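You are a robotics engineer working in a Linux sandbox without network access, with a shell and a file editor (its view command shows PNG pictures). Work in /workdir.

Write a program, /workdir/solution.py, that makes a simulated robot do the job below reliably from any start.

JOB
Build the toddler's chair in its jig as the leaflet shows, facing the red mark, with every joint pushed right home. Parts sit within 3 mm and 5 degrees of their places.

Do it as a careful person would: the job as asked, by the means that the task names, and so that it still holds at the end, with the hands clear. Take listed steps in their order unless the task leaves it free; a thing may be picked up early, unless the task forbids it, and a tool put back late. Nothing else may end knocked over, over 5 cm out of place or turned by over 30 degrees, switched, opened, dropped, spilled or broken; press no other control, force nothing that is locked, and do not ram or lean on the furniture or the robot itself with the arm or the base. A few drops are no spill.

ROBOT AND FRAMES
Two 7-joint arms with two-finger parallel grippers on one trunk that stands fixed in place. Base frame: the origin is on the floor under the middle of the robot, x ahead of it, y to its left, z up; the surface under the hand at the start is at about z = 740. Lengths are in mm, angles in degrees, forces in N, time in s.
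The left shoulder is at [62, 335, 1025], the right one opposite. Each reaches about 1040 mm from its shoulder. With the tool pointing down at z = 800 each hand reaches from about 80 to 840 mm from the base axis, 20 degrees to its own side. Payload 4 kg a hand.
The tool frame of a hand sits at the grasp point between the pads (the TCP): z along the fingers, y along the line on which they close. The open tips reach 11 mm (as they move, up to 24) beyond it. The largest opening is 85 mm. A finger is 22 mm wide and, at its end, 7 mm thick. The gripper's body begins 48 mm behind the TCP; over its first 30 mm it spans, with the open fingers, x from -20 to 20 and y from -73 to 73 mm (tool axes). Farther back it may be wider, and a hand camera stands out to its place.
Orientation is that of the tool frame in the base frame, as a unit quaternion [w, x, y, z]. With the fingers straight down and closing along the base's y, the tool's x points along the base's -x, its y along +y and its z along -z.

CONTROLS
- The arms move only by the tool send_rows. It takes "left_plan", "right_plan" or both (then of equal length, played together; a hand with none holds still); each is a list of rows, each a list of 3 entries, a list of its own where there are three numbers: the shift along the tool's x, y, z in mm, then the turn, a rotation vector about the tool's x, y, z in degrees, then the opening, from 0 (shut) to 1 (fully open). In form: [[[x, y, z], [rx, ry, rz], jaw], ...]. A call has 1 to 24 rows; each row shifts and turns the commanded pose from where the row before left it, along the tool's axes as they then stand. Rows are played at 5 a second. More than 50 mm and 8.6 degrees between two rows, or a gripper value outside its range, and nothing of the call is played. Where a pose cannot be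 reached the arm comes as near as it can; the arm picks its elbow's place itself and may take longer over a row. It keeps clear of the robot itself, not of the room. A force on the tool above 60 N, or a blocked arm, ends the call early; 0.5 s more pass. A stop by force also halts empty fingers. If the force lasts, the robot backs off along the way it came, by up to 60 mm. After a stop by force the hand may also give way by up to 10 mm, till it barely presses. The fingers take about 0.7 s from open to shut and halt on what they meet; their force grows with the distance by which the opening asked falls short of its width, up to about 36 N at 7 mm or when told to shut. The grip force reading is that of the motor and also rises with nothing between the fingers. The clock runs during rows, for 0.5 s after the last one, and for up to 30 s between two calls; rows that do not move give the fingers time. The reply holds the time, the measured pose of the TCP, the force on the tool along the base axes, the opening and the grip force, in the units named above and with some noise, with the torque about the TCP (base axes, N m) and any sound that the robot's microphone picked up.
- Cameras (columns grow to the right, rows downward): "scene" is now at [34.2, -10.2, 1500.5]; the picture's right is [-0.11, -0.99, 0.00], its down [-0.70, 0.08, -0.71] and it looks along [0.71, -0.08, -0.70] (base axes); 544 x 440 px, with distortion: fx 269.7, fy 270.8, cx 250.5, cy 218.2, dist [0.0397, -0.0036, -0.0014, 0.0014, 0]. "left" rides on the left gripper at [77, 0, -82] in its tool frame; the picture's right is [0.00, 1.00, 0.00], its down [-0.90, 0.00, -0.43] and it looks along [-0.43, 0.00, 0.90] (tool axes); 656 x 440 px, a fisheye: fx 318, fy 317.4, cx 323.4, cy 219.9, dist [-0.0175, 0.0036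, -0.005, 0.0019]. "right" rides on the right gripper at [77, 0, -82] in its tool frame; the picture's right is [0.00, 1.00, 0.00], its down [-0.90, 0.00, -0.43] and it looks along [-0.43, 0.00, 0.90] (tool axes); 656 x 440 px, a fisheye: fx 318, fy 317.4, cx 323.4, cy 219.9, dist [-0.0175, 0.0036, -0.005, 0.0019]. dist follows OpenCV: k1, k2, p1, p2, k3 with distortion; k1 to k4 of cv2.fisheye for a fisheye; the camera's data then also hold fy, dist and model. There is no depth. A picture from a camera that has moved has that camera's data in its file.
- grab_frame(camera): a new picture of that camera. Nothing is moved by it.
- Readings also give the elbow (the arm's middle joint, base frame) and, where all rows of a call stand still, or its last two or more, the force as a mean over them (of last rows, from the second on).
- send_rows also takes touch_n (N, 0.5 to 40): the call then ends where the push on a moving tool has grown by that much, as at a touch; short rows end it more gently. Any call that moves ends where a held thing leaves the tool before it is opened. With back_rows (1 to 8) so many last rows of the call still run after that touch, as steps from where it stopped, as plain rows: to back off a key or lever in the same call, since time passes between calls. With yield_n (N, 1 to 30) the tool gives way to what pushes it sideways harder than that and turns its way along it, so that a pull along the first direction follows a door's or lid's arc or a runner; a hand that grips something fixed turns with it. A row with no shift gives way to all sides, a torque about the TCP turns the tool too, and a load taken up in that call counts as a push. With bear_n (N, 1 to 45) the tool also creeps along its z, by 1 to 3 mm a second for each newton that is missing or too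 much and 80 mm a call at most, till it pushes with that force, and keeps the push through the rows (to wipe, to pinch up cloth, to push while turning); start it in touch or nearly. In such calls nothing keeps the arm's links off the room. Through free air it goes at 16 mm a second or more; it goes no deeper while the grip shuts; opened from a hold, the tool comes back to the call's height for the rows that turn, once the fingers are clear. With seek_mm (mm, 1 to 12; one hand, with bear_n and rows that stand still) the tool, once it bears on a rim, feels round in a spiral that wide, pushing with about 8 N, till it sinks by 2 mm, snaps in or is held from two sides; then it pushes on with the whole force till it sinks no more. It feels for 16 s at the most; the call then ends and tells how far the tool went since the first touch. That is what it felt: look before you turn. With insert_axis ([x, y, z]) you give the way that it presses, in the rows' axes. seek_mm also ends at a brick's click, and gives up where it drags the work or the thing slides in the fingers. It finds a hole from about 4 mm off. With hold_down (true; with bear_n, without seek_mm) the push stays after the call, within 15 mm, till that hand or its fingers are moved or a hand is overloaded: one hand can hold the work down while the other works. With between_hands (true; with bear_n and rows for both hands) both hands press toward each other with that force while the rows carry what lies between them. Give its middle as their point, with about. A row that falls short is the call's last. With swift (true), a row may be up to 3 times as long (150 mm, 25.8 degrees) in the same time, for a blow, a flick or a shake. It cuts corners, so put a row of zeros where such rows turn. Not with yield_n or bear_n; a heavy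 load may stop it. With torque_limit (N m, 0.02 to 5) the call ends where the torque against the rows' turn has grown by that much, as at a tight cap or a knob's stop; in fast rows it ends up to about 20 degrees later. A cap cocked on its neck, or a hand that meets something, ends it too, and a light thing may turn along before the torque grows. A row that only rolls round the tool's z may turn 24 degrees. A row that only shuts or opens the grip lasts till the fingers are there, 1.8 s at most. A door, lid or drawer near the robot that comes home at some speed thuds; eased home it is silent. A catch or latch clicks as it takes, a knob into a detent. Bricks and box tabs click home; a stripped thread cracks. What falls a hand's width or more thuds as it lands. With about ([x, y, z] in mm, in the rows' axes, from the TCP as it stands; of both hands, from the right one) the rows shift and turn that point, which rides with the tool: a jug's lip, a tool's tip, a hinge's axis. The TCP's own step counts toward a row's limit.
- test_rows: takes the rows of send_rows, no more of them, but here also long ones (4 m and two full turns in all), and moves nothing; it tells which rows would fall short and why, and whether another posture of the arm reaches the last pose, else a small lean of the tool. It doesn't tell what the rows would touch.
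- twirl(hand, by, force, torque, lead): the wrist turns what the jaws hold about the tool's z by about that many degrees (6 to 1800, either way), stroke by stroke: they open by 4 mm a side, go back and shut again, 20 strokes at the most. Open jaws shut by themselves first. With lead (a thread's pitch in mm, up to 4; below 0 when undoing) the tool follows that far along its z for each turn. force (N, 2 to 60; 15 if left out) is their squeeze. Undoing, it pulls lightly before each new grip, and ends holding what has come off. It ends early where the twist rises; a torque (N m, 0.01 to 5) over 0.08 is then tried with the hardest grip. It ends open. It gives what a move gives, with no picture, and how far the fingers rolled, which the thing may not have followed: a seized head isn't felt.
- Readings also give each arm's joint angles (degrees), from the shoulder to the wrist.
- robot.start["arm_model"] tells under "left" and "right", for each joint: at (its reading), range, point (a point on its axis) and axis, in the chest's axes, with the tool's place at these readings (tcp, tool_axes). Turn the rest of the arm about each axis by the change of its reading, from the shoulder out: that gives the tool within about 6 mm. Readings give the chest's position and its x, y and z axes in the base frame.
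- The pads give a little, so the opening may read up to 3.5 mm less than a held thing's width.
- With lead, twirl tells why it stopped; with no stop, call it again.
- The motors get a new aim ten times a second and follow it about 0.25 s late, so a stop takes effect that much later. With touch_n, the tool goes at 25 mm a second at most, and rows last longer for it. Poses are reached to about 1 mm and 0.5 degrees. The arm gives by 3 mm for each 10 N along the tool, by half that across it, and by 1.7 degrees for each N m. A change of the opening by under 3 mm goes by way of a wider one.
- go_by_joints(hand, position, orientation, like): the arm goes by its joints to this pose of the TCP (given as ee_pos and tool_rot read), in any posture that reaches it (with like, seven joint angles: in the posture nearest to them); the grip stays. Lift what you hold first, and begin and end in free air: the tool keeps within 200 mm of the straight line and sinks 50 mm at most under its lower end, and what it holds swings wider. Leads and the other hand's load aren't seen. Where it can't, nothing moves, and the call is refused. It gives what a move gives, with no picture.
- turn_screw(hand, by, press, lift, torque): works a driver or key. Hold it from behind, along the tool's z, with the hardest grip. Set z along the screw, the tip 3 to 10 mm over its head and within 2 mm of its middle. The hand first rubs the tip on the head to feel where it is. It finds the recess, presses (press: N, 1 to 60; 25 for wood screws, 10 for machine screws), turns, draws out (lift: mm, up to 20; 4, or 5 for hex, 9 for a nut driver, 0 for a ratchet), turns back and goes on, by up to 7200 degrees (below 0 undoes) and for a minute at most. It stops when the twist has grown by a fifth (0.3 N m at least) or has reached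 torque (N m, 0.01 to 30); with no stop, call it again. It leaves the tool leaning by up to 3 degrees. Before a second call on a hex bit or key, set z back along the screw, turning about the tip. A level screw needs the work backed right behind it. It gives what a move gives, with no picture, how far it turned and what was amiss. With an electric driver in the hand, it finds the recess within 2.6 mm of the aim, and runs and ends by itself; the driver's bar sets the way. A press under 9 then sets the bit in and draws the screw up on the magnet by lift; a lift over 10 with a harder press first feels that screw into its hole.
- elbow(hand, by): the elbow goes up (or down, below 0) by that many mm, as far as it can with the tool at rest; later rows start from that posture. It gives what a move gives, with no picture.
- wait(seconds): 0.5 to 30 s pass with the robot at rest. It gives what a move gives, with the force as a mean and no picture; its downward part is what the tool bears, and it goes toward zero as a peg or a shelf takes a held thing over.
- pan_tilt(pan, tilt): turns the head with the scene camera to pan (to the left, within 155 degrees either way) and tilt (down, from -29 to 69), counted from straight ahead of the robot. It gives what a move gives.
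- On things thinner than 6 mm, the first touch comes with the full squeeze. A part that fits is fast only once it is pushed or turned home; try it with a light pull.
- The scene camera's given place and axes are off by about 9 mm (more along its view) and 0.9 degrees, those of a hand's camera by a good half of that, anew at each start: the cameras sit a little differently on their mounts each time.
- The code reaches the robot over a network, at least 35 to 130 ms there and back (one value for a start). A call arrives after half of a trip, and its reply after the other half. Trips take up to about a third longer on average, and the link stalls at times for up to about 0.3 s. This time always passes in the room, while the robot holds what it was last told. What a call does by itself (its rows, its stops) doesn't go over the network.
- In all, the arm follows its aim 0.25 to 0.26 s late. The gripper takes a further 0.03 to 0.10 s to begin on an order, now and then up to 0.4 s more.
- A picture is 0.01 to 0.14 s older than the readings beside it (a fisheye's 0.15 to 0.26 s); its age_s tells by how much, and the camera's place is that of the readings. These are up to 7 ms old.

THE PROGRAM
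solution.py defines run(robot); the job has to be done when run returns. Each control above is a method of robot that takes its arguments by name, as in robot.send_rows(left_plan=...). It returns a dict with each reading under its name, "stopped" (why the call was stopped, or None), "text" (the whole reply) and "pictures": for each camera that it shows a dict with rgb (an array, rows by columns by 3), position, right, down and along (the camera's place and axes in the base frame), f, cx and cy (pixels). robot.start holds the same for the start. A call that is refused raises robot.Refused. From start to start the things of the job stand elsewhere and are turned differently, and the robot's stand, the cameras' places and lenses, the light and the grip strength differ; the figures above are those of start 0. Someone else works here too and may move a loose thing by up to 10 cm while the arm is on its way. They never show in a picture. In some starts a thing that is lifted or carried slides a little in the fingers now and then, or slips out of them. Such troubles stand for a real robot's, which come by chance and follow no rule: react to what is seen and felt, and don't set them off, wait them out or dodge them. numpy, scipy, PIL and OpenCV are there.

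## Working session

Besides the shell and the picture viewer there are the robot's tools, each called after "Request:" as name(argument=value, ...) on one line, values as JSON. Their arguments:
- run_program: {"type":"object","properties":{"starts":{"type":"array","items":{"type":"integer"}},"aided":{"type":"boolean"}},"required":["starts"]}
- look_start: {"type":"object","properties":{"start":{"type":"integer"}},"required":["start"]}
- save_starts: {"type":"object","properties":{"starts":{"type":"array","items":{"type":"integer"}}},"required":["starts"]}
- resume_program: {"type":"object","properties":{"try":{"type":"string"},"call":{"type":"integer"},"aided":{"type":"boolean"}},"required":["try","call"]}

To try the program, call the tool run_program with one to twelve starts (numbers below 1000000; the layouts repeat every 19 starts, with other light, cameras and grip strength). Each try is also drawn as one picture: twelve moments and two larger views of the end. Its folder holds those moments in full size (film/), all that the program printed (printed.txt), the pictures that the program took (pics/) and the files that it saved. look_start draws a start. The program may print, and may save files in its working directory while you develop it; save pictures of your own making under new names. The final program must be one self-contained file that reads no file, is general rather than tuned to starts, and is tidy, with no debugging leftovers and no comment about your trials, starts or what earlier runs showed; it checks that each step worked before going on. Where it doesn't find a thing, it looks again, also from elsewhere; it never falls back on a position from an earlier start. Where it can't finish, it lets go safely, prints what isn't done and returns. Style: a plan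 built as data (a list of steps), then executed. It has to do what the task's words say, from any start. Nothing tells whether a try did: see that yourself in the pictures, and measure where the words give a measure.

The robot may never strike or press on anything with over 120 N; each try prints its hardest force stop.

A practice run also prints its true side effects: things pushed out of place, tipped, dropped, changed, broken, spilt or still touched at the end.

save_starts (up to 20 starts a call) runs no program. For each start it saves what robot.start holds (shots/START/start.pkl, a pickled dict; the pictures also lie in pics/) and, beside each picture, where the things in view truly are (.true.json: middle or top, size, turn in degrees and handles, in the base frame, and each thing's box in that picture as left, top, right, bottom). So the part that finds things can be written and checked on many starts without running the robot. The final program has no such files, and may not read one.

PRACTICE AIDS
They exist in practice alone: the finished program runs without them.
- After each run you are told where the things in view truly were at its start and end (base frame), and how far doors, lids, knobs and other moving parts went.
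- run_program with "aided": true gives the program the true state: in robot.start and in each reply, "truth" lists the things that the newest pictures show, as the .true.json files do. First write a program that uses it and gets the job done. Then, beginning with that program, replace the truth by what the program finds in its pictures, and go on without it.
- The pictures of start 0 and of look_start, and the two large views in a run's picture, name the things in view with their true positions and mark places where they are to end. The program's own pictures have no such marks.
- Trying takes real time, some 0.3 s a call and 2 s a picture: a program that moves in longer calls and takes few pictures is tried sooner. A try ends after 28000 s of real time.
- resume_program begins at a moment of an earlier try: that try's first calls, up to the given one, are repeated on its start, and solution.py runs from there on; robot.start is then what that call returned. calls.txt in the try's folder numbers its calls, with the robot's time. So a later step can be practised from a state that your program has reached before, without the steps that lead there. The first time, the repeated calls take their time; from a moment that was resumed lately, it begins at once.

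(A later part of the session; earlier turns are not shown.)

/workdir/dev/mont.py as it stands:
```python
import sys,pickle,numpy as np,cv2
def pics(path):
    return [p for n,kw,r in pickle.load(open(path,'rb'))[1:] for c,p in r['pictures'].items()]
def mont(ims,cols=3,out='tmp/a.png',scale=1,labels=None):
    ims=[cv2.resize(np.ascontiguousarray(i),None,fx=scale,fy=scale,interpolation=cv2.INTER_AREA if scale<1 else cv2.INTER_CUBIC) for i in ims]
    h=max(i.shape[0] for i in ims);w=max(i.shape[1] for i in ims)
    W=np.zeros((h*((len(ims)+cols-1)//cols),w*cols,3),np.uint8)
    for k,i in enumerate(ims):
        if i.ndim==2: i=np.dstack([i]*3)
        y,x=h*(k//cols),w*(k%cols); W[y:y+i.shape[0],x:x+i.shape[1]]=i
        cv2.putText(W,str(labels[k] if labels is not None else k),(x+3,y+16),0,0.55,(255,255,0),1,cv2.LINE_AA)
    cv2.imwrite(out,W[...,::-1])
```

Request:
run_program(starts=[95,96,97,98,99,100])

```text
start 95: the program ran to its end; ended at 1278 s after 643 calls; force stops 0; side effects: none; picture: runs/040_start95/film.png
truly, at the start (base frame, mm): slotted leg middle [433.0, -223.0, 805.0], turned -44.0 degrees; slotted leg middle [459.0, -314.0, 805.0], turned 180.0 degrees; slotted leg middle [461.0, -416.0, 805.0], turned -139.0 degrees; slotted leg middle [581.0, -570.0, 805.0], turned -89.0 degrees; plain rail middle [520.0, -289.0, 757.0], turned 91.0 degrees; plain rail middle [575.0, -325.0, 757.0], turned -93.0 degrees; pinned rail middle [856.0, -79.0, 765.0], turned 13.0 degrees; pinned rail middle [634.0, -318.0, 765.0], turned -100.0 degrees; seat board middle [454.0, 283.0, 748.0], turned -87.0 degrees; seat board middle [539.0, 269.0, 748.0], turned -90.0 degrees; seat board middle [623.0, 260.0, 748.0], turned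 -88.0 degrees; seat board middle [728.0, 226.0, 748.0], turned -90.0 degrees; square peg middle [595.0, -482.0, 793.0], turned -83.0 degrees; square peg middle [650.0, -476.0, 793.0], turned -83.0 degrees; grooved post middle [724.0, -466.0, 844.0], turned -83.0 degrees; grooved post middle [788.0, -458.0, 844.0], turned 97.0 degrees
truly, at the end (base frame, mm): slotted leg middle [485.0, 50.0, 823.0], turned -90.0 degrees; slotted leg middle [675.0, -140.0, 823.0], turned 90.0 degrees; slotted leg middle [675.0, 50.0, 823.0], turned -180.0 degrees; slotted leg middle [485.0, -140.0, 823.0], turned 0.0 degrees; plain rail middle [485.0, -45.0, 871.0], turned -90.0 degrees; pinned rail middle [580.0, -140.0, 879.0], turned 0.0 degrees; pinned rail middle [580.0, 50.0, 879.0], turned 0.0 degrees; seat board middle [675.0, -45.0, 896.0], turned -90.0 degrees; seat board middle [549.0, -45.0, 896.0], turned -90.0 degrees; seat board middle [611.0, -45.0, 896.0], turned -90.0 degrees; seat board middle [485.0, -45.0, 896.0], turned -90.0 degrees; square peg middle [485.0, 50.0, 881.0], turned 0.0 degrees; square peg middle [485.0, -140.0, 881.0], turned 0.0 degrees; grooved post middle [675.0, 50.0, 956.0], turned -90.0 degrees; grooved post middle [675.0, -140.0, 956.0], turned 90.0 degrees; ladder slat middle [675.0, -45.0, 941.0], turned -90.0 degrees
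highest slat: the parts do not lie as they were last seen
putting the rack back: the parts do not lie as they were last seen
The chair is built.

start 96: the program ran to its end; ended at 1355 s after 652 calls; force stops 0; side effects: none; picture: runs/040_start96/film.png
truly, at the start (base frame, mm): slotted leg middle [411.0, -134.0, 805.0], turned -178.0 degrees; slotted leg middle [431.0, -271.0, 805.0], turned -76.0 degrees; slotted leg middle [543.0, -526.0, 805.0], turned 62.0 degrees; slotted leg middle [632.0, -267.0, 805.0], turned 6.0 degrees; plain rail middle [524.0, -274.0, 757.0], turned -91.0 degrees; plain rail middle [575.0, -246.0, 757.0], turned -95.0 degrees; pinned rail middle [432.0, -481.0, 765.0], turned 123.0 degrees; pinned rail middle [774.0, -27.0, 765.0], turned 75.0 degrees; seat board middle [470.0, 318.0, 748.0], turned -90.0 degrees; seat board middle [552.0, 284.0, 748.0], turned -92.0 degrees; seat board middle [643.0, 326.0, 748.0], turned -91.0 degrees; seat board middle [727.0, 354.0, 748.0], turned 86.0 degrees; square peg middle [564.0, -445.0, 793.0], turned -87.0 degrees; square peg middle [618.0, -442.0, 793.0], turned -87.0 degrees; grooved post middle [693.0, -439.0, 844.0], turned -87.0 degrees; grooved post middle [758.0, -436.0, 844.0], turned 93.0 degrees
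truly, at the end (base frame, mm): slotted leg middle [675.0, 100.0, 823.0], turned -180.0 degrees; slotted leg middle [485.0, 100.0, 823.0], turned -90.0 degrees; slotted leg middle [485.0, -90.0, 823.0], turned 0.0 degrees; slotted leg middle [675.0, -90.0, 823.0], turned 90.0 degrees; plain rail middle [485.0, 5.0, 871.0], turned -90.0 degrees; pinned rail middle [580.0, 100.0, 879.0], turned 180.0 degrees; pinned rail middle [580.0, -90.0, 879.0], turned 0.0 degrees; seat board middle [549.0, 5.0, 896.0], turned -90.0 degrees; seat board middle [675.0, 5.0, 896.0], turned -90.0 degrees; seat board middle [612.0, 5.0, 896.0], turned -90.0 degrees; seat board middle [485.0, 5.0, 896.0], turned 90.0 degrees; square peg middle [485.0, 100.0, 881.0], turned -2.0 degrees; square peg middle [485.0, -90.0, 881.0], turned -1.0 degrees; grooved post middle [675.0, 100.0, 956.0], turned -90.0 degrees; grooved post middle [675.0, -90.0, 956.0], turned 90.0 degrees; ladder slat middle [676.0, 5.0, 941.0], turned -90.0 degrees
back board: the fingers did not get hold of the board
right post: the parts do not lie as they were last seen
middle slat: the parts do not lie as they were last seen
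The chair is built.

start 97: the program ran to its end; ended at 1163 s after 595 calls; force stops 0; side effects: none; picture: runs/040_start97/film.png
truly, at the start (base frame, mm): slotted leg middle [359.0, -153.0, 805.0], turned -138.0 degrees; slotted leg middle [431.0, -200.0, 805.0], turned 171.0 degrees; slotted leg middle [472.0, -286.0, 805.0], turned -11.0 degrees; slotted leg middle [386.0, -332.0, 805.0], turned -98.0 degrees; plain rail middle [793.0, -119.0, 757.0], turned 172.0 degrees; plain rail middle [534.0, -275.0, 757.0], turned -94.0 degrees; pinned rail middle [584.0, -255.0, 765.0], turned -93.0 degrees; pinned rail middle [651.0, -283.0, 765.0], turned -83.0 degrees; seat board middle [390.0, 318.0, 748.0], turned -94.0 degrees; seat board middle [500.0, 286.0, 748.0], turned -91.0 degrees; seat board middle [596.0, 328.0, 748.0], turned -90.0 degrees; seat board middle [682.0, 314.0, 748.0], turned -91.0 degrees; square peg middle [485.0, -419.0, 793.0], turned -90.0 degrees; square peg middle [540.0, -419.0, 793.0], turned -90.0 degrees; grooved post middle [615.0, -419.0, 844.0], turned -90.0 degrees; grooved post middle [680.0, -418.0, 844.0], turned 90.0 degrees
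truly, at the end (base frame, mm): slotted leg middle [625.0, 100.0, 823.0], turned 180.0 degrees; slotted leg middle [625.0, -90.0, 823.0], turned 90.0 degrees; slotted leg middle [435.0, -90.0, 823.0], turned 0.0 degrees; slotted leg middle [435.0, 100.0, 823.0], turned -90.0 degrees; plain rail middle [435.0, 5.0, 871.0], turned -90.0 degrees; pinned rail middle [530.0, -90.0, 879.0], turned 0.0 degrees; pinned rail middle [530.0, 100.0, 879.0], turned 0.0 degrees; seat board middle [625.0, 4.0, 896.0], turned -90.0 degrees; seat board middle [498.0, 5.0, 896.0], turned -90.0 degrees; seat board middle [561.0, 5.0, 896.0], turned -90.0 degrees; seat board middle [435.0, 5.0, 896.0], turned -90.0 degrees; square peg middle [436.0, 100.0, 881.0], turned 0.0 degrees; square peg middle [435.0, -90.0, 881.0], turned 0.0 degrees; grooved post middle [625.0, 100.0, 956.0], turned -90.0 degrees; grooved post middle [625.0, -90.0, 956.0], turned 90.0 degrees; ladder slat middle [625.0, 5.0, 980.0], turned -90.0 degrees
The chair is built.

start 98: the program ran to its end; ended at 1601 s after 749 calls; force stops 0; side effects: none; picture: runs/040_start98/film.png
truly, at the start (base frame, mm): slotted leg middle [454.0, -16.0, 805.0], turned -77.0 degrees; slotted leg middle [493.0, -186.0, 805.0], turned -53.0 degrees; slotted leg middle [739.0, -332.0, 805.0], turned 33.0 degrees; slotted leg middle [474.0, -286.0, 805.0], turned 132.0 degrees; plain rail middle [585.0, -267.0, 757.0], turned -109.0 degrees; plain rail middle [487.0, -414.0, 757.0], turned -83.0 degrees; pinned rail middle [669.0, -269.0, 765.0], turned 101.0 degrees; pinned rail middle [692.0, -531.0, 765.0], turned -1.0 degrees; seat board middle [479.0, 312.0, 748.0], turned -89.0 degrees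; seat board middle [575.0, 316.0, 748.0], turned -94.0 degrees; seat board middle [679.0, 365.0, 748.0], turned 101.0 degrees; seat board middle [785.0, 374.0, 748.0], turned 91.0 degrees; square peg middle [595.0, -430.0, 793.0], turned -90.0 degrees; square peg middle [650.0, -430.0, 793.0], turned -90.0 degrees; grooved post middle [725.0, -430.0, 844.0], turned -90.0 degrees; grooved post middle [790.0, -430.0, 844.0], turned 90.0 degrees
truly, at the end (base frame, mm): slotted leg middle [725.0, 100.0, 823.0], turned 180.0 degrees; slotted leg middle [535.0, 100.0, 823.0], turned -90.0 degrees; slotted leg middle [535.0, -90.0, 823.0], turned 0.0 degrees; slotted leg middle [725.0, -90.0, 823.0], turned 90.0 degrees; plain rail middle [536.0, 5.0, 871.0], turned -90.0 degrees; pinned rail middle [630.0, 100.0, 879.0], turned 180.0 degrees; pinned rail middle [631.0, -90.0, 879.0], turned 0.0 degrees; seat board middle [725.0, 5.0, 896.0], turned -90.0 degrees; seat board middle [599.0, 5.0, 896.0], turned -90.0 degrees; seat board middle [662.0, 5.0, 896.0], turned 90.0 degrees; seat board middle [536.0, 5.0, 896.0], turned 90.0 degrees; square peg middle [535.0, 100.0, 881.0], turned 1.0 degrees; square peg middle [536.0, -90.0, 881.0], turned 0.0 degrees; grooved post middle [725.0, 101.0, 956.0], turned -90.0 degrees; grooved post middle [725.0, -90.0, 956.0], turned 90.0 degrees; ladder slat middle [726.0, 5.0, 1019.0], turned -90.0 degrees
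back right leg: the leg slipped out of the fingers
highest slat: the slat cannot be set in as the fingers hold it
The chair is built.

start 99: the program ran to its end; ended at 1459 s after 708 calls; force stops 0; side effects: none; picture: runs/040_start99/film.png
truly, at the start (base frame, mm): slotted leg middle [472.0, -213.0, 805.0], turned -150.0 degrees; slotted leg middle [442.0, -323.0, 805.0], turned -137.0 degrees; slotted leg middle [658.0, -539.0, 805.0], turned -168.0 degrees; slotted leg middle [454.0, -491.0, 805.0], turned 134.0 degrees; plain rail middle [376.0, -263.0, 757.0], turned 80.0 degrees; plain rail middle [563.0, -292.0, 757.0], turned 98.0 degrees; pinned rail middle [735.0, 12.0, 765.0], turned 111.0 degrees; pinned rail middle [654.0, -278.0, 765.0], turned -95.0 degrees; seat board middle [384.0, 297.0, 748.0], turned -91.0 degrees; seat board middle [467.0, 308.0, 748.0], turned -90.0 degrees; seat board middle [580.0, 351.0, 748.0], turned 85.0 degrees; seat board middle [676.0, 336.0, 748.0], turned -92.0 degrees; square peg middle [539.0, -451.0, 793.0], turned -87.0 degrees; square peg middle [594.0, -448.0, 793.0], turned -87.0 degrees; grooved post middle [669.0, -444.0, 844.0], turned -87.0 degrees; grooved post middle [734.0, -441.0, 844.0], turned 93.0 degrees
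truly, at the end (base frame, mm): slotted leg middle [625.0, 100.0, 823.0], turned -180.0 degrees; slotted leg middle [435.0, 100.0, 823.0], turned -90.0 degrees; slotted leg middle [435.0, -90.0, 823.0], turned 0.0 degrees; slotted leg middle [625.0, -90.0, 823.0], turned 90.0 degrees; plain rail middle [435.0, 5.0, 871.0], turned -90.0 degrees; pinned rail middle [530.0, -90.0, 879.0], turned 180.0 degrees; pinned rail middle [530.0, 100.0, 879.0], turned 0.0 degrees; seat board middle [435.0, 6.0, 896.0], turned -90.0 degrees; seat board middle [625.0, 5.0, 896.0], turned -90.0 degrees; seat board middle [561.0, 5.0, 896.0], turned 90.0 degrees; seat board middle [498.0, 6.0, 896.0], turned -90.0 degrees; square peg middle [435.0, 100.0, 881.0], turned 2.0 degrees; square peg middle [435.0, -89.0, 881.0], turned 0.0 degrees; grooved post middle [625.0, 100.0, 956.0], turned -90.0 degrees; grooved post middle [625.0, -90.0, 956.0], turned 90.0 degrees; ladder slat middle [625.0, 5.0, 941.0], turned -90.0 degrees
back rail: the plain rail slipped out of the fingers
highest slat: the parts do not lie as they were last seen
The chair is built.

start 100: the program ran to its end; ended at 1316 s after 647 calls; force stops 0; side effects: none; picture: runs/040_start100/film.png
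truly, at the start (base frame, mm): slotted leg middle [407.0, -149.0, 805.0], turned 77.0 degrees; slotted leg middle [620.0, -438.0, 805.0], turned -13.0 degrees; slotted leg middle [434.0, -424.0, 805.0], turned -176.0 degrees; slotted leg middle [412.0, -250.0, 805.0], turned -107.0 degrees; plain rail middle [468.0, -195.0, 757.0], turned -89.0 degrees; plain rail middle [542.0, -167.0, 757.0], turned -81.0 degrees; pinned rail middle [622.0, -139.0, 765.0], turned 83.0 degrees; pinned rail middle [745.0, 197.0, 765.0], turned 68.0 degrees; seat board middle [382.0, 388.0, 748.0], turned -92.0 degrees; seat board middle [460.0, 391.0, 748.0], turned -90.0 degrees; seat board middle [566.0, 428.0, 748.0], turned -83.0 degrees; seat board middle [680.0, 437.0, 748.0], turned -91.0 degrees; square peg middle [507.0, -334.0, 793.0], turned -93.0 degrees; square peg middle [562.0, -337.0, 793.0], turned -93.0 degrees; grooved post middle [637.0, -340.0, 844.0], turned -93.0 degrees; grooved post middle [702.0, -343.0, 844.0], turned 87.0 degrees
truly, at the end (base frame, mm): slotted leg middle [625.0, 200.0, 823.0], turned -180.0 degrees; slotted leg middle [435.0, 10.0, 823.0], turned 0.0 degrees; slotted leg middle [625.0, 10.0, 823.0], turned 90.0 degrees; slotted leg middle [435.0, 200.0, 823.0], turned -90.0 degrees; plain rail middle [436.0, 105.0, 871.0], turned -90.0 degrees; pinned rail middle [530.0, 10.0, 879.0], turned 180.0 degrees; pinned rail middle [530.0, 200.0, 879.0], turned 0.0 degrees; seat board middle [435.0, 106.0, 896.0], turned -90.0 degrees; seat board middle [625.0, 105.0, 896.0], turned -90.0 degrees; seat board middle [561.0, 104.0, 896.0], turned -90.0 degrees; seat board middle [498.0, 105.0, 896.0], turned -90.0 degrees; square peg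 middle [435.0, 200.0, 881.0], turned 0.0 degrees; square peg middle [435.0, 10.0, 881.0], turned 0.0 degrees; grooved post middle [625.0, 200.0, 956.0], turned -90.0 degrees; grooved post middle [625.0, 10.0, 956.0], turned 90.0 degrees; ladder slat middle [625.0, 105.0, 941.0], turned -90.0 degrees
front middle board: the board slipped out of the fingers
The chair is built.
```

```bash
cd /workdir && cat dev/ends.py; python dev/ends.py runs/040*
```

```text
import sys,glob,cv2,numpy as np,os
exec(open('/workdir/dev/mont.py').read())
ims=[]
for d in sys.argv[1:]:
    f=sorted(glob.glob(d+'/pics/*_[lr]*.png'),key=lambda f:int(os.path.basename(f).split('_')[0]))[-2]
    im=cv2.imread(f)[...,::-1].copy(); cv2.putText(im,d.split('_')[-1],(200,30),0,1,(255,255,0),2); ims.append(im[:,108:548])
mont(ims,3)
```

View /workdir/tmp/a.png

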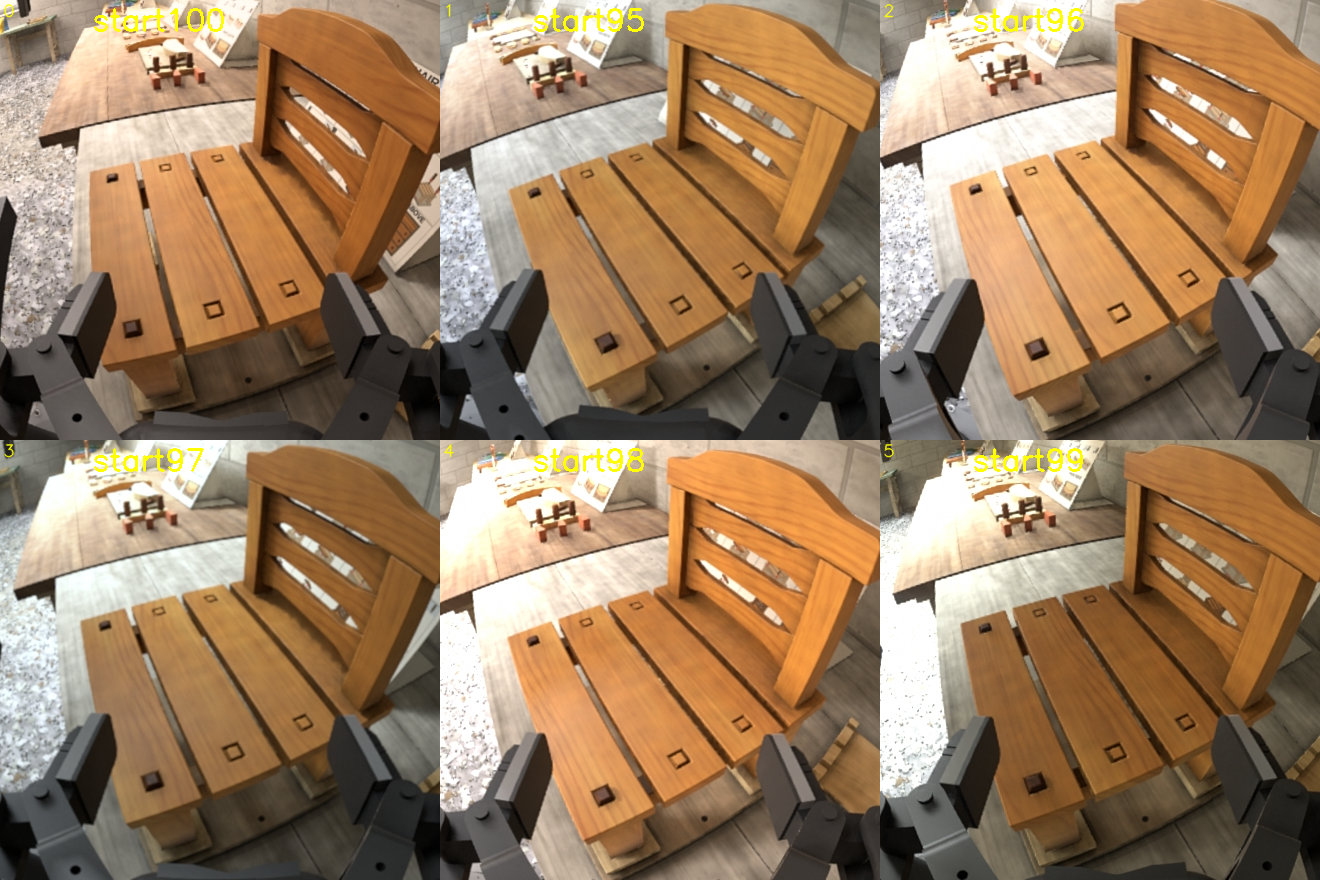

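Request:
run_program(starts=[101,102,103,104,105,106])

```text
start 101: the program ran to its end; ended at 1281 s after 621 calls; force stops 0; side effects: none; picture: runs/041_start101/film.png
truly, at the start (base frame, mm): slotted leg middle [410.0, -168.0, 805.0], turned -150.0 degrees; slotted leg middle [679.0, -263.0, 805.0], turned 159.0 degrees; slotted leg middle [749.0, -539.0, 805.0], turned -23.0 degrees; slotted leg middle [437.0, -285.0, 805.0], turned -114.0 degrees; plain rail middle [507.0, -290.0, 757.0], turned -88.0 degrees; plain rail middle [615.0, -303.0, 757.0], turned -97.0 degrees; pinned rail middle [774.0, 7.0, 765.0], turned 88.0 degrees; pinned rail middle [971.0, -329.0, 765.0], turned 44.0 degrees; seat board middle [459.0, 308.0, 748.0], turned -95.0 degrees; seat board middle [554.0, 255.0, 748.0], turned -89.0 degrees; seat board middle [638.0, 256.0, 748.0], turned -89.0 degrees; seat board middle [725.0, 236.0, 748.0], turned -90.0 degrees; square peg middle [480.0, -504.0, 793.0], turned -77.0 degrees; square peg middle [534.0, -492.0, 793.0], turned -77.0 degrees; grooved post middle [607.0, -474.0, 844.0], turned -77.0 degrees; grooved post middle [670.0, -460.0, 844.0], turned 103.0 degrees
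truly, at the end (base frame, mm): slotted leg middle [675.0, -140.0, 823.0], turned 90.0 degrees; slotted leg middle [675.0, 50.0, 823.0], turned -180.0 degrees; slotted leg middle [485.0, -140.0, 823.0], turned 0.0 degrees; slotted leg middle [485.0, 50.0, 823.0], turned -90.0 degrees; plain rail middle [486.0, -45.0, 871.0], turned -90.0 degrees; pinned rail middle [580.0, 50.0, 879.0], turned 0.0 degrees; pinned rail middle [580.0, -140.0, 879.0], turned 0.0 degrees; seat board middle [676.0, -45.0, 896.0], turned -90.0 degrees; seat board middle [549.0, -45.0, 896.0], turned -90.0 degrees; seat board middle [612.0, -45.0, 896.0], turned -90.0 degrees; seat board middle [486.0, -45.0, 896.0], turned -90.0 degrees; square peg middle [486.0, 51.0, 881.0], turned 0.0 degrees; square peg middle [485.0, -140.0, 881.0], turned 0.0 degrees; grooved post middle [676.0, 50.0, 956.0], turned -90.0 degrees; grooved post middle [676.0, -140.0, 956.0], turned 90.0 degrees; ladder slat middle [676.0, -45.0, 941.0], turned -90.0 degrees
right post: the parts do not lie as they were last seen
middle slat: the parts do not lie as they were last seen
putting the rack back: the parts do not lie as they were last seen
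The chair is built.

start 102: the program ran to its end; ended at 1155 s after 580 calls; force stops 0; side effects: none; picture: runs/041_start102/film.png
truly, at the start (base frame, mm): slotted leg middle [398.0, -139.0, 805.0], turned -29.0 degrees; slotted leg middle [361.0, 27.0, 805.0], turned -44.0 degrees; slotted leg middle [401.0, -226.0, 805.0], turned 28.0 degrees; slotted leg middle [459.0, -432.0, 805.0], turned -56.0 degrees; plain rail middle [459.0, -173.0, 757.0], turned -87.0 degrees; plain rail middle [572.0, -178.0, 757.0], turned -94.0 degrees; pinned rail middle [616.0, -185.0, 765.0], turned 86.0 degrees; pinned rail middle [851.0, -88.0, 765.0], turned -88.0 degrees; seat board middle [390.0, 403.0, 748.0], turned -92.0 degrees; seat board middle [507.0, 469.0, 748.0], turned -89.0 degrees; seat board middle [584.0, 395.0, 748.0], turned -89.0 degrees; seat board middle [669.0, 384.0, 748.0], turned -90.0 degrees; square peg middle [495.0, -330.0, 793.0], turned -90.0 degrees; square peg middle [550.0, -330.0, 793.0], turned -90.0 degrees; grooved post middle [625.0, -330.0, 844.0], turned -90.0 degrees; grooved post middle [690.0, -330.0, 844.0], turned 90.0 degrees
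truly, at the end (base frame, mm): slotted leg middle [625.0, 10.0, 823.0], turned 90.0 degrees; slotted leg middle [625.0, 200.0, 823.0], turned -180.0 degrees; slotted leg middle [435.0, 200.0, 823.0], turned -90.0 degrees; slotted leg middle [435.0, 10.0, 823.0], turned 0.0 degrees; plain rail middle [435.0, 105.0, 871.0], turned -90.0 degrees; pinned rail middle [530.0, 200.0, 879.0], turned -180.0 degrees; pinned rail middle [531.0, 10.0, 879.0], turned 0.0 degrees; seat board middle [499.0, 105.0, 896.0], turned -90.0 degrees; seat board middle [625.0, 105.0, 896.0], turned -90.0 degrees; seat board middle [435.0, 105.0, 896.0], turned -90.0 degrees; seat board middle [562.0, 105.0, 896.0], turned -90.0 degrees; square peg middle [435.0, 200.0, 881.0], turned 0.0 degrees; square peg middle [436.0, 10.0, 881.0], turned 0.0 degrees; grooved post middle [625.0, 201.0, 956.0], turned -90.0 degrees; grooved post middle [625.0, 11.0, 956.0], turned 90.0 degrees; ladder slat middle [625.0, 106.0, 1019.0], turned -90.0 degrees
The chair is built.

start 103: the program ran to its end; ended at 1091 s after 568 calls; force stops 0; side effects: none; picture: runs/041_start103/film.png
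truly, at the start (base frame, mm): slotted leg middle [404.0, -158.0, 805.0], turned -49.0 degrees; slotted leg middle [392.0, -226.0, 805.0], turned 155.0 degrees; slotted leg middle [405.0, -412.0, 805.0], turned -121.0 degrees; slotted leg middle [415.0, -541.0, 805.0], turned -131.0 degrees; plain rail middle [533.0, -267.0, 757.0], turned 34.0 degrees; plain rail middle [729.0, -516.0, 757.0], turned 6.0 degrees; pinned rail middle [794.0, -64.0, 765.0], turned -32.0 degrees; pinned rail middle [854.0, -266.0, 765.0], turned -53.0 degrees; seat board middle [405.0, 342.0, 748.0], turned -89.0 degrees; seat board middle [493.0, 294.0, 748.0], turned -97.0 degrees; seat board middle [595.0, 335.0, 748.0], turned -91.0 degrees; seat board middle [673.0, 305.0, 748.0], turned -89.0 degrees; square peg middle [490.0, -426.0, 793.0], turned -84.0 degrees; square peg middle [545.0, -420.0, 793.0], turned -84.0 degrees; grooved post middle [620.0, -413.0, 844.0], turned -84.0 degrees; grooved post middle [684.0, -407.0, 844.0], turned 96.0 degrees
truly, at the end (base frame, mm): slotted leg middle [625.0, -90.0, 823.0], turned 90.0 degrees; slotted leg middle [625.0, 100.0, 823.0], turned -180.0 degrees; slotted leg middle [435.0, 100.0, 823.0], turned -90.0 degrees; slotted leg middle [435.0, -90.0, 823.0], turned 0.0 degrees; plain rail middle [435.0, 5.0, 871.0], turned 90.0 degrees; pinned rail middle [530.0, 100.0, 879.0], turned 0.0 degrees; pinned rail middle [530.0, -90.0, 879.0], turned 0.0 degrees; seat board middle [498.0, 5.0, 896.0], turned -90.0 degrees; seat board middle [562.0, 5.0, 896.0], turned -90.0 degrees; seat board middle [436.0, 5.0, 896.0], turned -90.0 degrees; seat board middle [625.0, 5.0, 896.0], turned -90.0 degrees; square peg middle [435.0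, 100.0, 881.0], turned 0.0 degrees; square peg middle [436.0, -90.0, 881.0], turned 0.0 degrees; grooved post middle [625.0, 100.0, 956.0], turned -90.0 degrees; grooved post middle [625.0, -90.0, 956.0], turned 90.0 degrees; ladder slat middle [625.0, 5.0, 1019.0], turned -90.0 degrees
The chair is built.

start 104: the program ran to its end; ended at 1357 s after 682 calls; force stops 0; side effects: none; picture: runs/041_start104/film.png
truly, at the start (base frame, mm): slotted leg middle [361.0, 54.0, 805.0], turned 132.0 degrees; slotted leg middle [389.0, -277.0, 805.0], turned -21.0 degrees; slotted leg middle [601.0, -536.0, 805.0], turned -135.0 degrees; slotted leg middle [404.0, -397.0, 805.0], turned -155.0 degrees; plain rail middle [475.0, -248.0, 757.0], turned -97.0 degrees; plain rail middle [529.0, -261.0, 757.0], turned -90.0 degrees; pinned rail middle [876.0, -89.0, 765.0], turned -78.0 degrees; pinned rail middle [576.0, -271.0, 765.0], turned 87.0 degrees; seat board middle [393.0, 264.0, 748.0], turned -93.0 degrees; seat board middle [496.0, 319.0, 748.0], turned -93.0 degrees; seat board middle [592.0, 330.0, 748.0], turned -94.0 degrees; seat board middle [673.0, 305.0, 748.0], turned -89.0 degrees; square peg middle [492.0, -427.0, 793.0], turned -99.0 degrees; square peg middle [546.0, -435.0, 793.0], turned -99.0 degrees; grooved post middle [620.0, -447.0, 844.0], turned -99.0 degrees; grooved post middle [684.0, -457.0, 844.0], turned 81.0 degrees
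truly, at the end (base frame, mm): slotted leg middle [625.0, 100.0, 823.0], turned -180.0 degrees; slotted leg middle [625.0, -90.0, 823.0], turned 90.0 degrees; slotted leg middle [435.0, -90.0, 823.0], turned 0.0 degrees; slotted leg middle [435.0, 100.0, 823.0], turned -90.0 degrees; plain rail middle [435.0, 5.0, 871.0], turned -90.0 degrees; pinned rail middle [530.0, -90.0, 879.0], turned 0.0 degrees; pinned rail middle [530.0, 100.0, 879.0], turned 180.0 degrees; seat board middle [499.0, 5.0, 896.0], turned -90.0 degrees; seat board middle [562.0, 5.0, 896.0], turned -90.0 degrees; seat board middle [625.0, 5.0, 896.0], turned -90.0 degrees; seat board middle [436.0, 5.0, 896.0], turned -90.0 degrees; square peg middle [435.0, 100.0, 881.0], turned -90.0 degrees; square peg middle [435.0, -90.0, 881.0], turned 0.0 degrees; grooved post middle [625.0, 100.0, 956.0], turned -90.0 degrees; grooved post middle [625.0, -90.0, 956.0], turned 90.0 degrees; ladder slat middle [626.0, 6.0, 980.0], turned -90.0 degrees
front rail: the plain rail slipped out of the fingers
front board: the board slipped out of the fingers
left peg: the parts do not lie as they were last seen
The chair is built.

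start 105: the program ran to its end; ended at 1160 s after 603 calls; force stops 0; side effects: none; picture: runs/041_start105/film.png
truly, at the start (base frame, mm): slotted leg middle [539.0, -515.0, 805.0], turned 177.0 degrees; slotted leg middle [423.0, -198.0, 805.0], turned -155.0 degrees; slotted leg middle [443.0, -268.0, 805.0], turned -48.0 degrees; slotted leg middle [457.0, -497.0, 805.0], turned -34.0 degrees; plain rail middle [511.0, -273.0, 757.0], turned -98.0 degrees; plain rail middle [576.0, -270.0, 757.0], turned -91.0 degrees; pinned rail middle [624.0, -269.0, 765.0], turned -99.0 degrees; pinned rail middle [681.0, -275.0, 765.0], turned -85.0 degrees; seat board middle [451.0, 353.0, 748.0], turned -94.0 degrees; seat board middle [542.0, 317.0, 748.0], turned -91.0 degrees; seat board middle [630.0, 280.0, 748.0], turned -86.0 degrees; seat board middle [721.0, 294.0, 748.0], turned -93.0 degrees; square peg middle [530.0, -409.0, 793.0], turned -94.0 degrees; square peg middle [585.0, -413.0, 793.0], turned -94.0 degrees; grooved post middle [660.0, -419.0, 844.0], turned -94.0 degrees; grooved post middle [725.0, -424.0, 844.0], turned 86.0 degrees
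truly, at the end (base frame, mm): slotted leg middle [485.0, 100.0, 823.0], turned -90.0 degrees; slotted leg middle [675.0, 100.0, 823.0], turned 180.0 degrees; slotted leg middle [485.0, -90.0, 823.0], turned 0.0 degrees; slotted leg middle [675.0, -90.0, 823.0], turned 90.0 degrees; plain rail middle [485.0, 5.0, 871.0], turned -90.0 degrees; pinned rail middle [580.0, -90.0, 879.0], turned 0.0 degrees; pinned rail middle [580.0, 100.0, 879.0], turned 0.0 degrees; seat board middle [485.0, 5.0, 896.0], turned -90.0 degrees; seat board middle [548.0, 5.0, 896.0], turned -90.0 degrees; seat board middle [611.0, 5.0, 896.0], turned -90.0 degrees; seat board middle [675.0, 5.0, 896.0], turned -90.0 degrees; square peg middle [485.0, 100.0, 881.0], turned 0.0 degrees; square peg middle [485.0, -90.0, 881.0], turned 0.0 degrees; grooved post middle [675.0, 100.0, 956.0], turned -90.0 degrees; grooved post middle [675.0, -90.0, 956.0], turned 90.0 degrees; ladder slat middle [675.0, 5.0, 941.0], turned -90.0 degrees
The chair is built.

start 106: the program ran to its end; ended at 1303 s after 655 calls; force stops 0; side effects: none; picture: runs/041_start106/film.png
truly, at the start (base frame, mm): slotted leg middle [421.0, 27.0, 805.0], turned 80.0 degrees; slotted leg middle [421.0, -419.0, 805.0], turned 102.0 degrees; slotted leg middle [418.0, -116.0, 805.0], turned 159.0 degrees; slotted leg middle [503.0, -422.0, 805.0], turned -22.0 degrees; plain rail middle [453.0, -247.0, 757.0], turned 62.0 degrees; plain rail middle [721.0, -520.0, 757.0], turned 17.0 degrees; pinned rail middle [625.0, -231.0, 765.0], turned 62.0 degrees; pinned rail middle [483.0, -353.0, 765.0], turned 2.0 degrees; seat board middle [437.0, 289.0, 748.0], turned -87.0 degrees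; seat board middle [531.0, 298.0, 748.0], turned -82.0 degrees; seat board middle [639.0, 344.0, 748.0], turned -92.0 degrees; seat board middle [720.0, 342.0, 748.0], turned -89.0 degrees; square peg middle [611.0, -397.0, 793.0], turned -90.0 degrees; square peg middle [666.0, -397.0, 793.0], turned -90.0 degrees; grooved post middle [741.0, -398.0, 844.0], turned -90.0 degrees; grooved post middle [806.0, -399.0, 844.0], turned 90.0 degrees
truly, at the end (base frame, mm): slotted leg middle [675.0, 100.0, 823.0], turned 180.0 degrees; slotted leg middle [485.0, -90.0, 823.0], turned 0.0 degrees; slotted leg middle [675.0, -90.0, 823.0], turned 90.0 degrees; slotted leg middle [485.0, 100.0, 823.0], turned -90.0 degrees; plain rail middle [485.0, 5.0, 871.0], turned 90.0 degrees; pinned rail middle [580.0, -90.0, 879.0], turned 0.0 degrees; pinned rail middle [580.0, 100.0, 879.0], turned 0.0 degrees; seat board middle [549.0, 5.0, 896.0], turned -90.0 degrees; seat board middle [611.0, 5.0, 896.0], turned -90.0 degrees; seat board middle [485.0, 5.0, 896.0], turned -90.0 degrees; seat board middle [675.0, 5.0, 896.0], turned -90.0 degrees; square peg middle [485.0, 100.0, 881.0], turned -90.0 degrees; square peg middle [485.0, -90.0, 881.0], turned 0.0 degrees; grooved post middle [675.0, 100.0, 956.0], turned -90.0 degrees; grooved post middle [675.0, -90.0, 956.0], turned 90.0 degrees; ladder slat middle [675.0, 5.0, 941.0], turned -90.0 degrees
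front rail: the fingers did not get hold of the plain rail
highest slat: the parts do not lie as they were last seen
The chair is built.
```

```bash
cd /workdir && python dev/ends.py runs/041*
```

```text
(no output)
```

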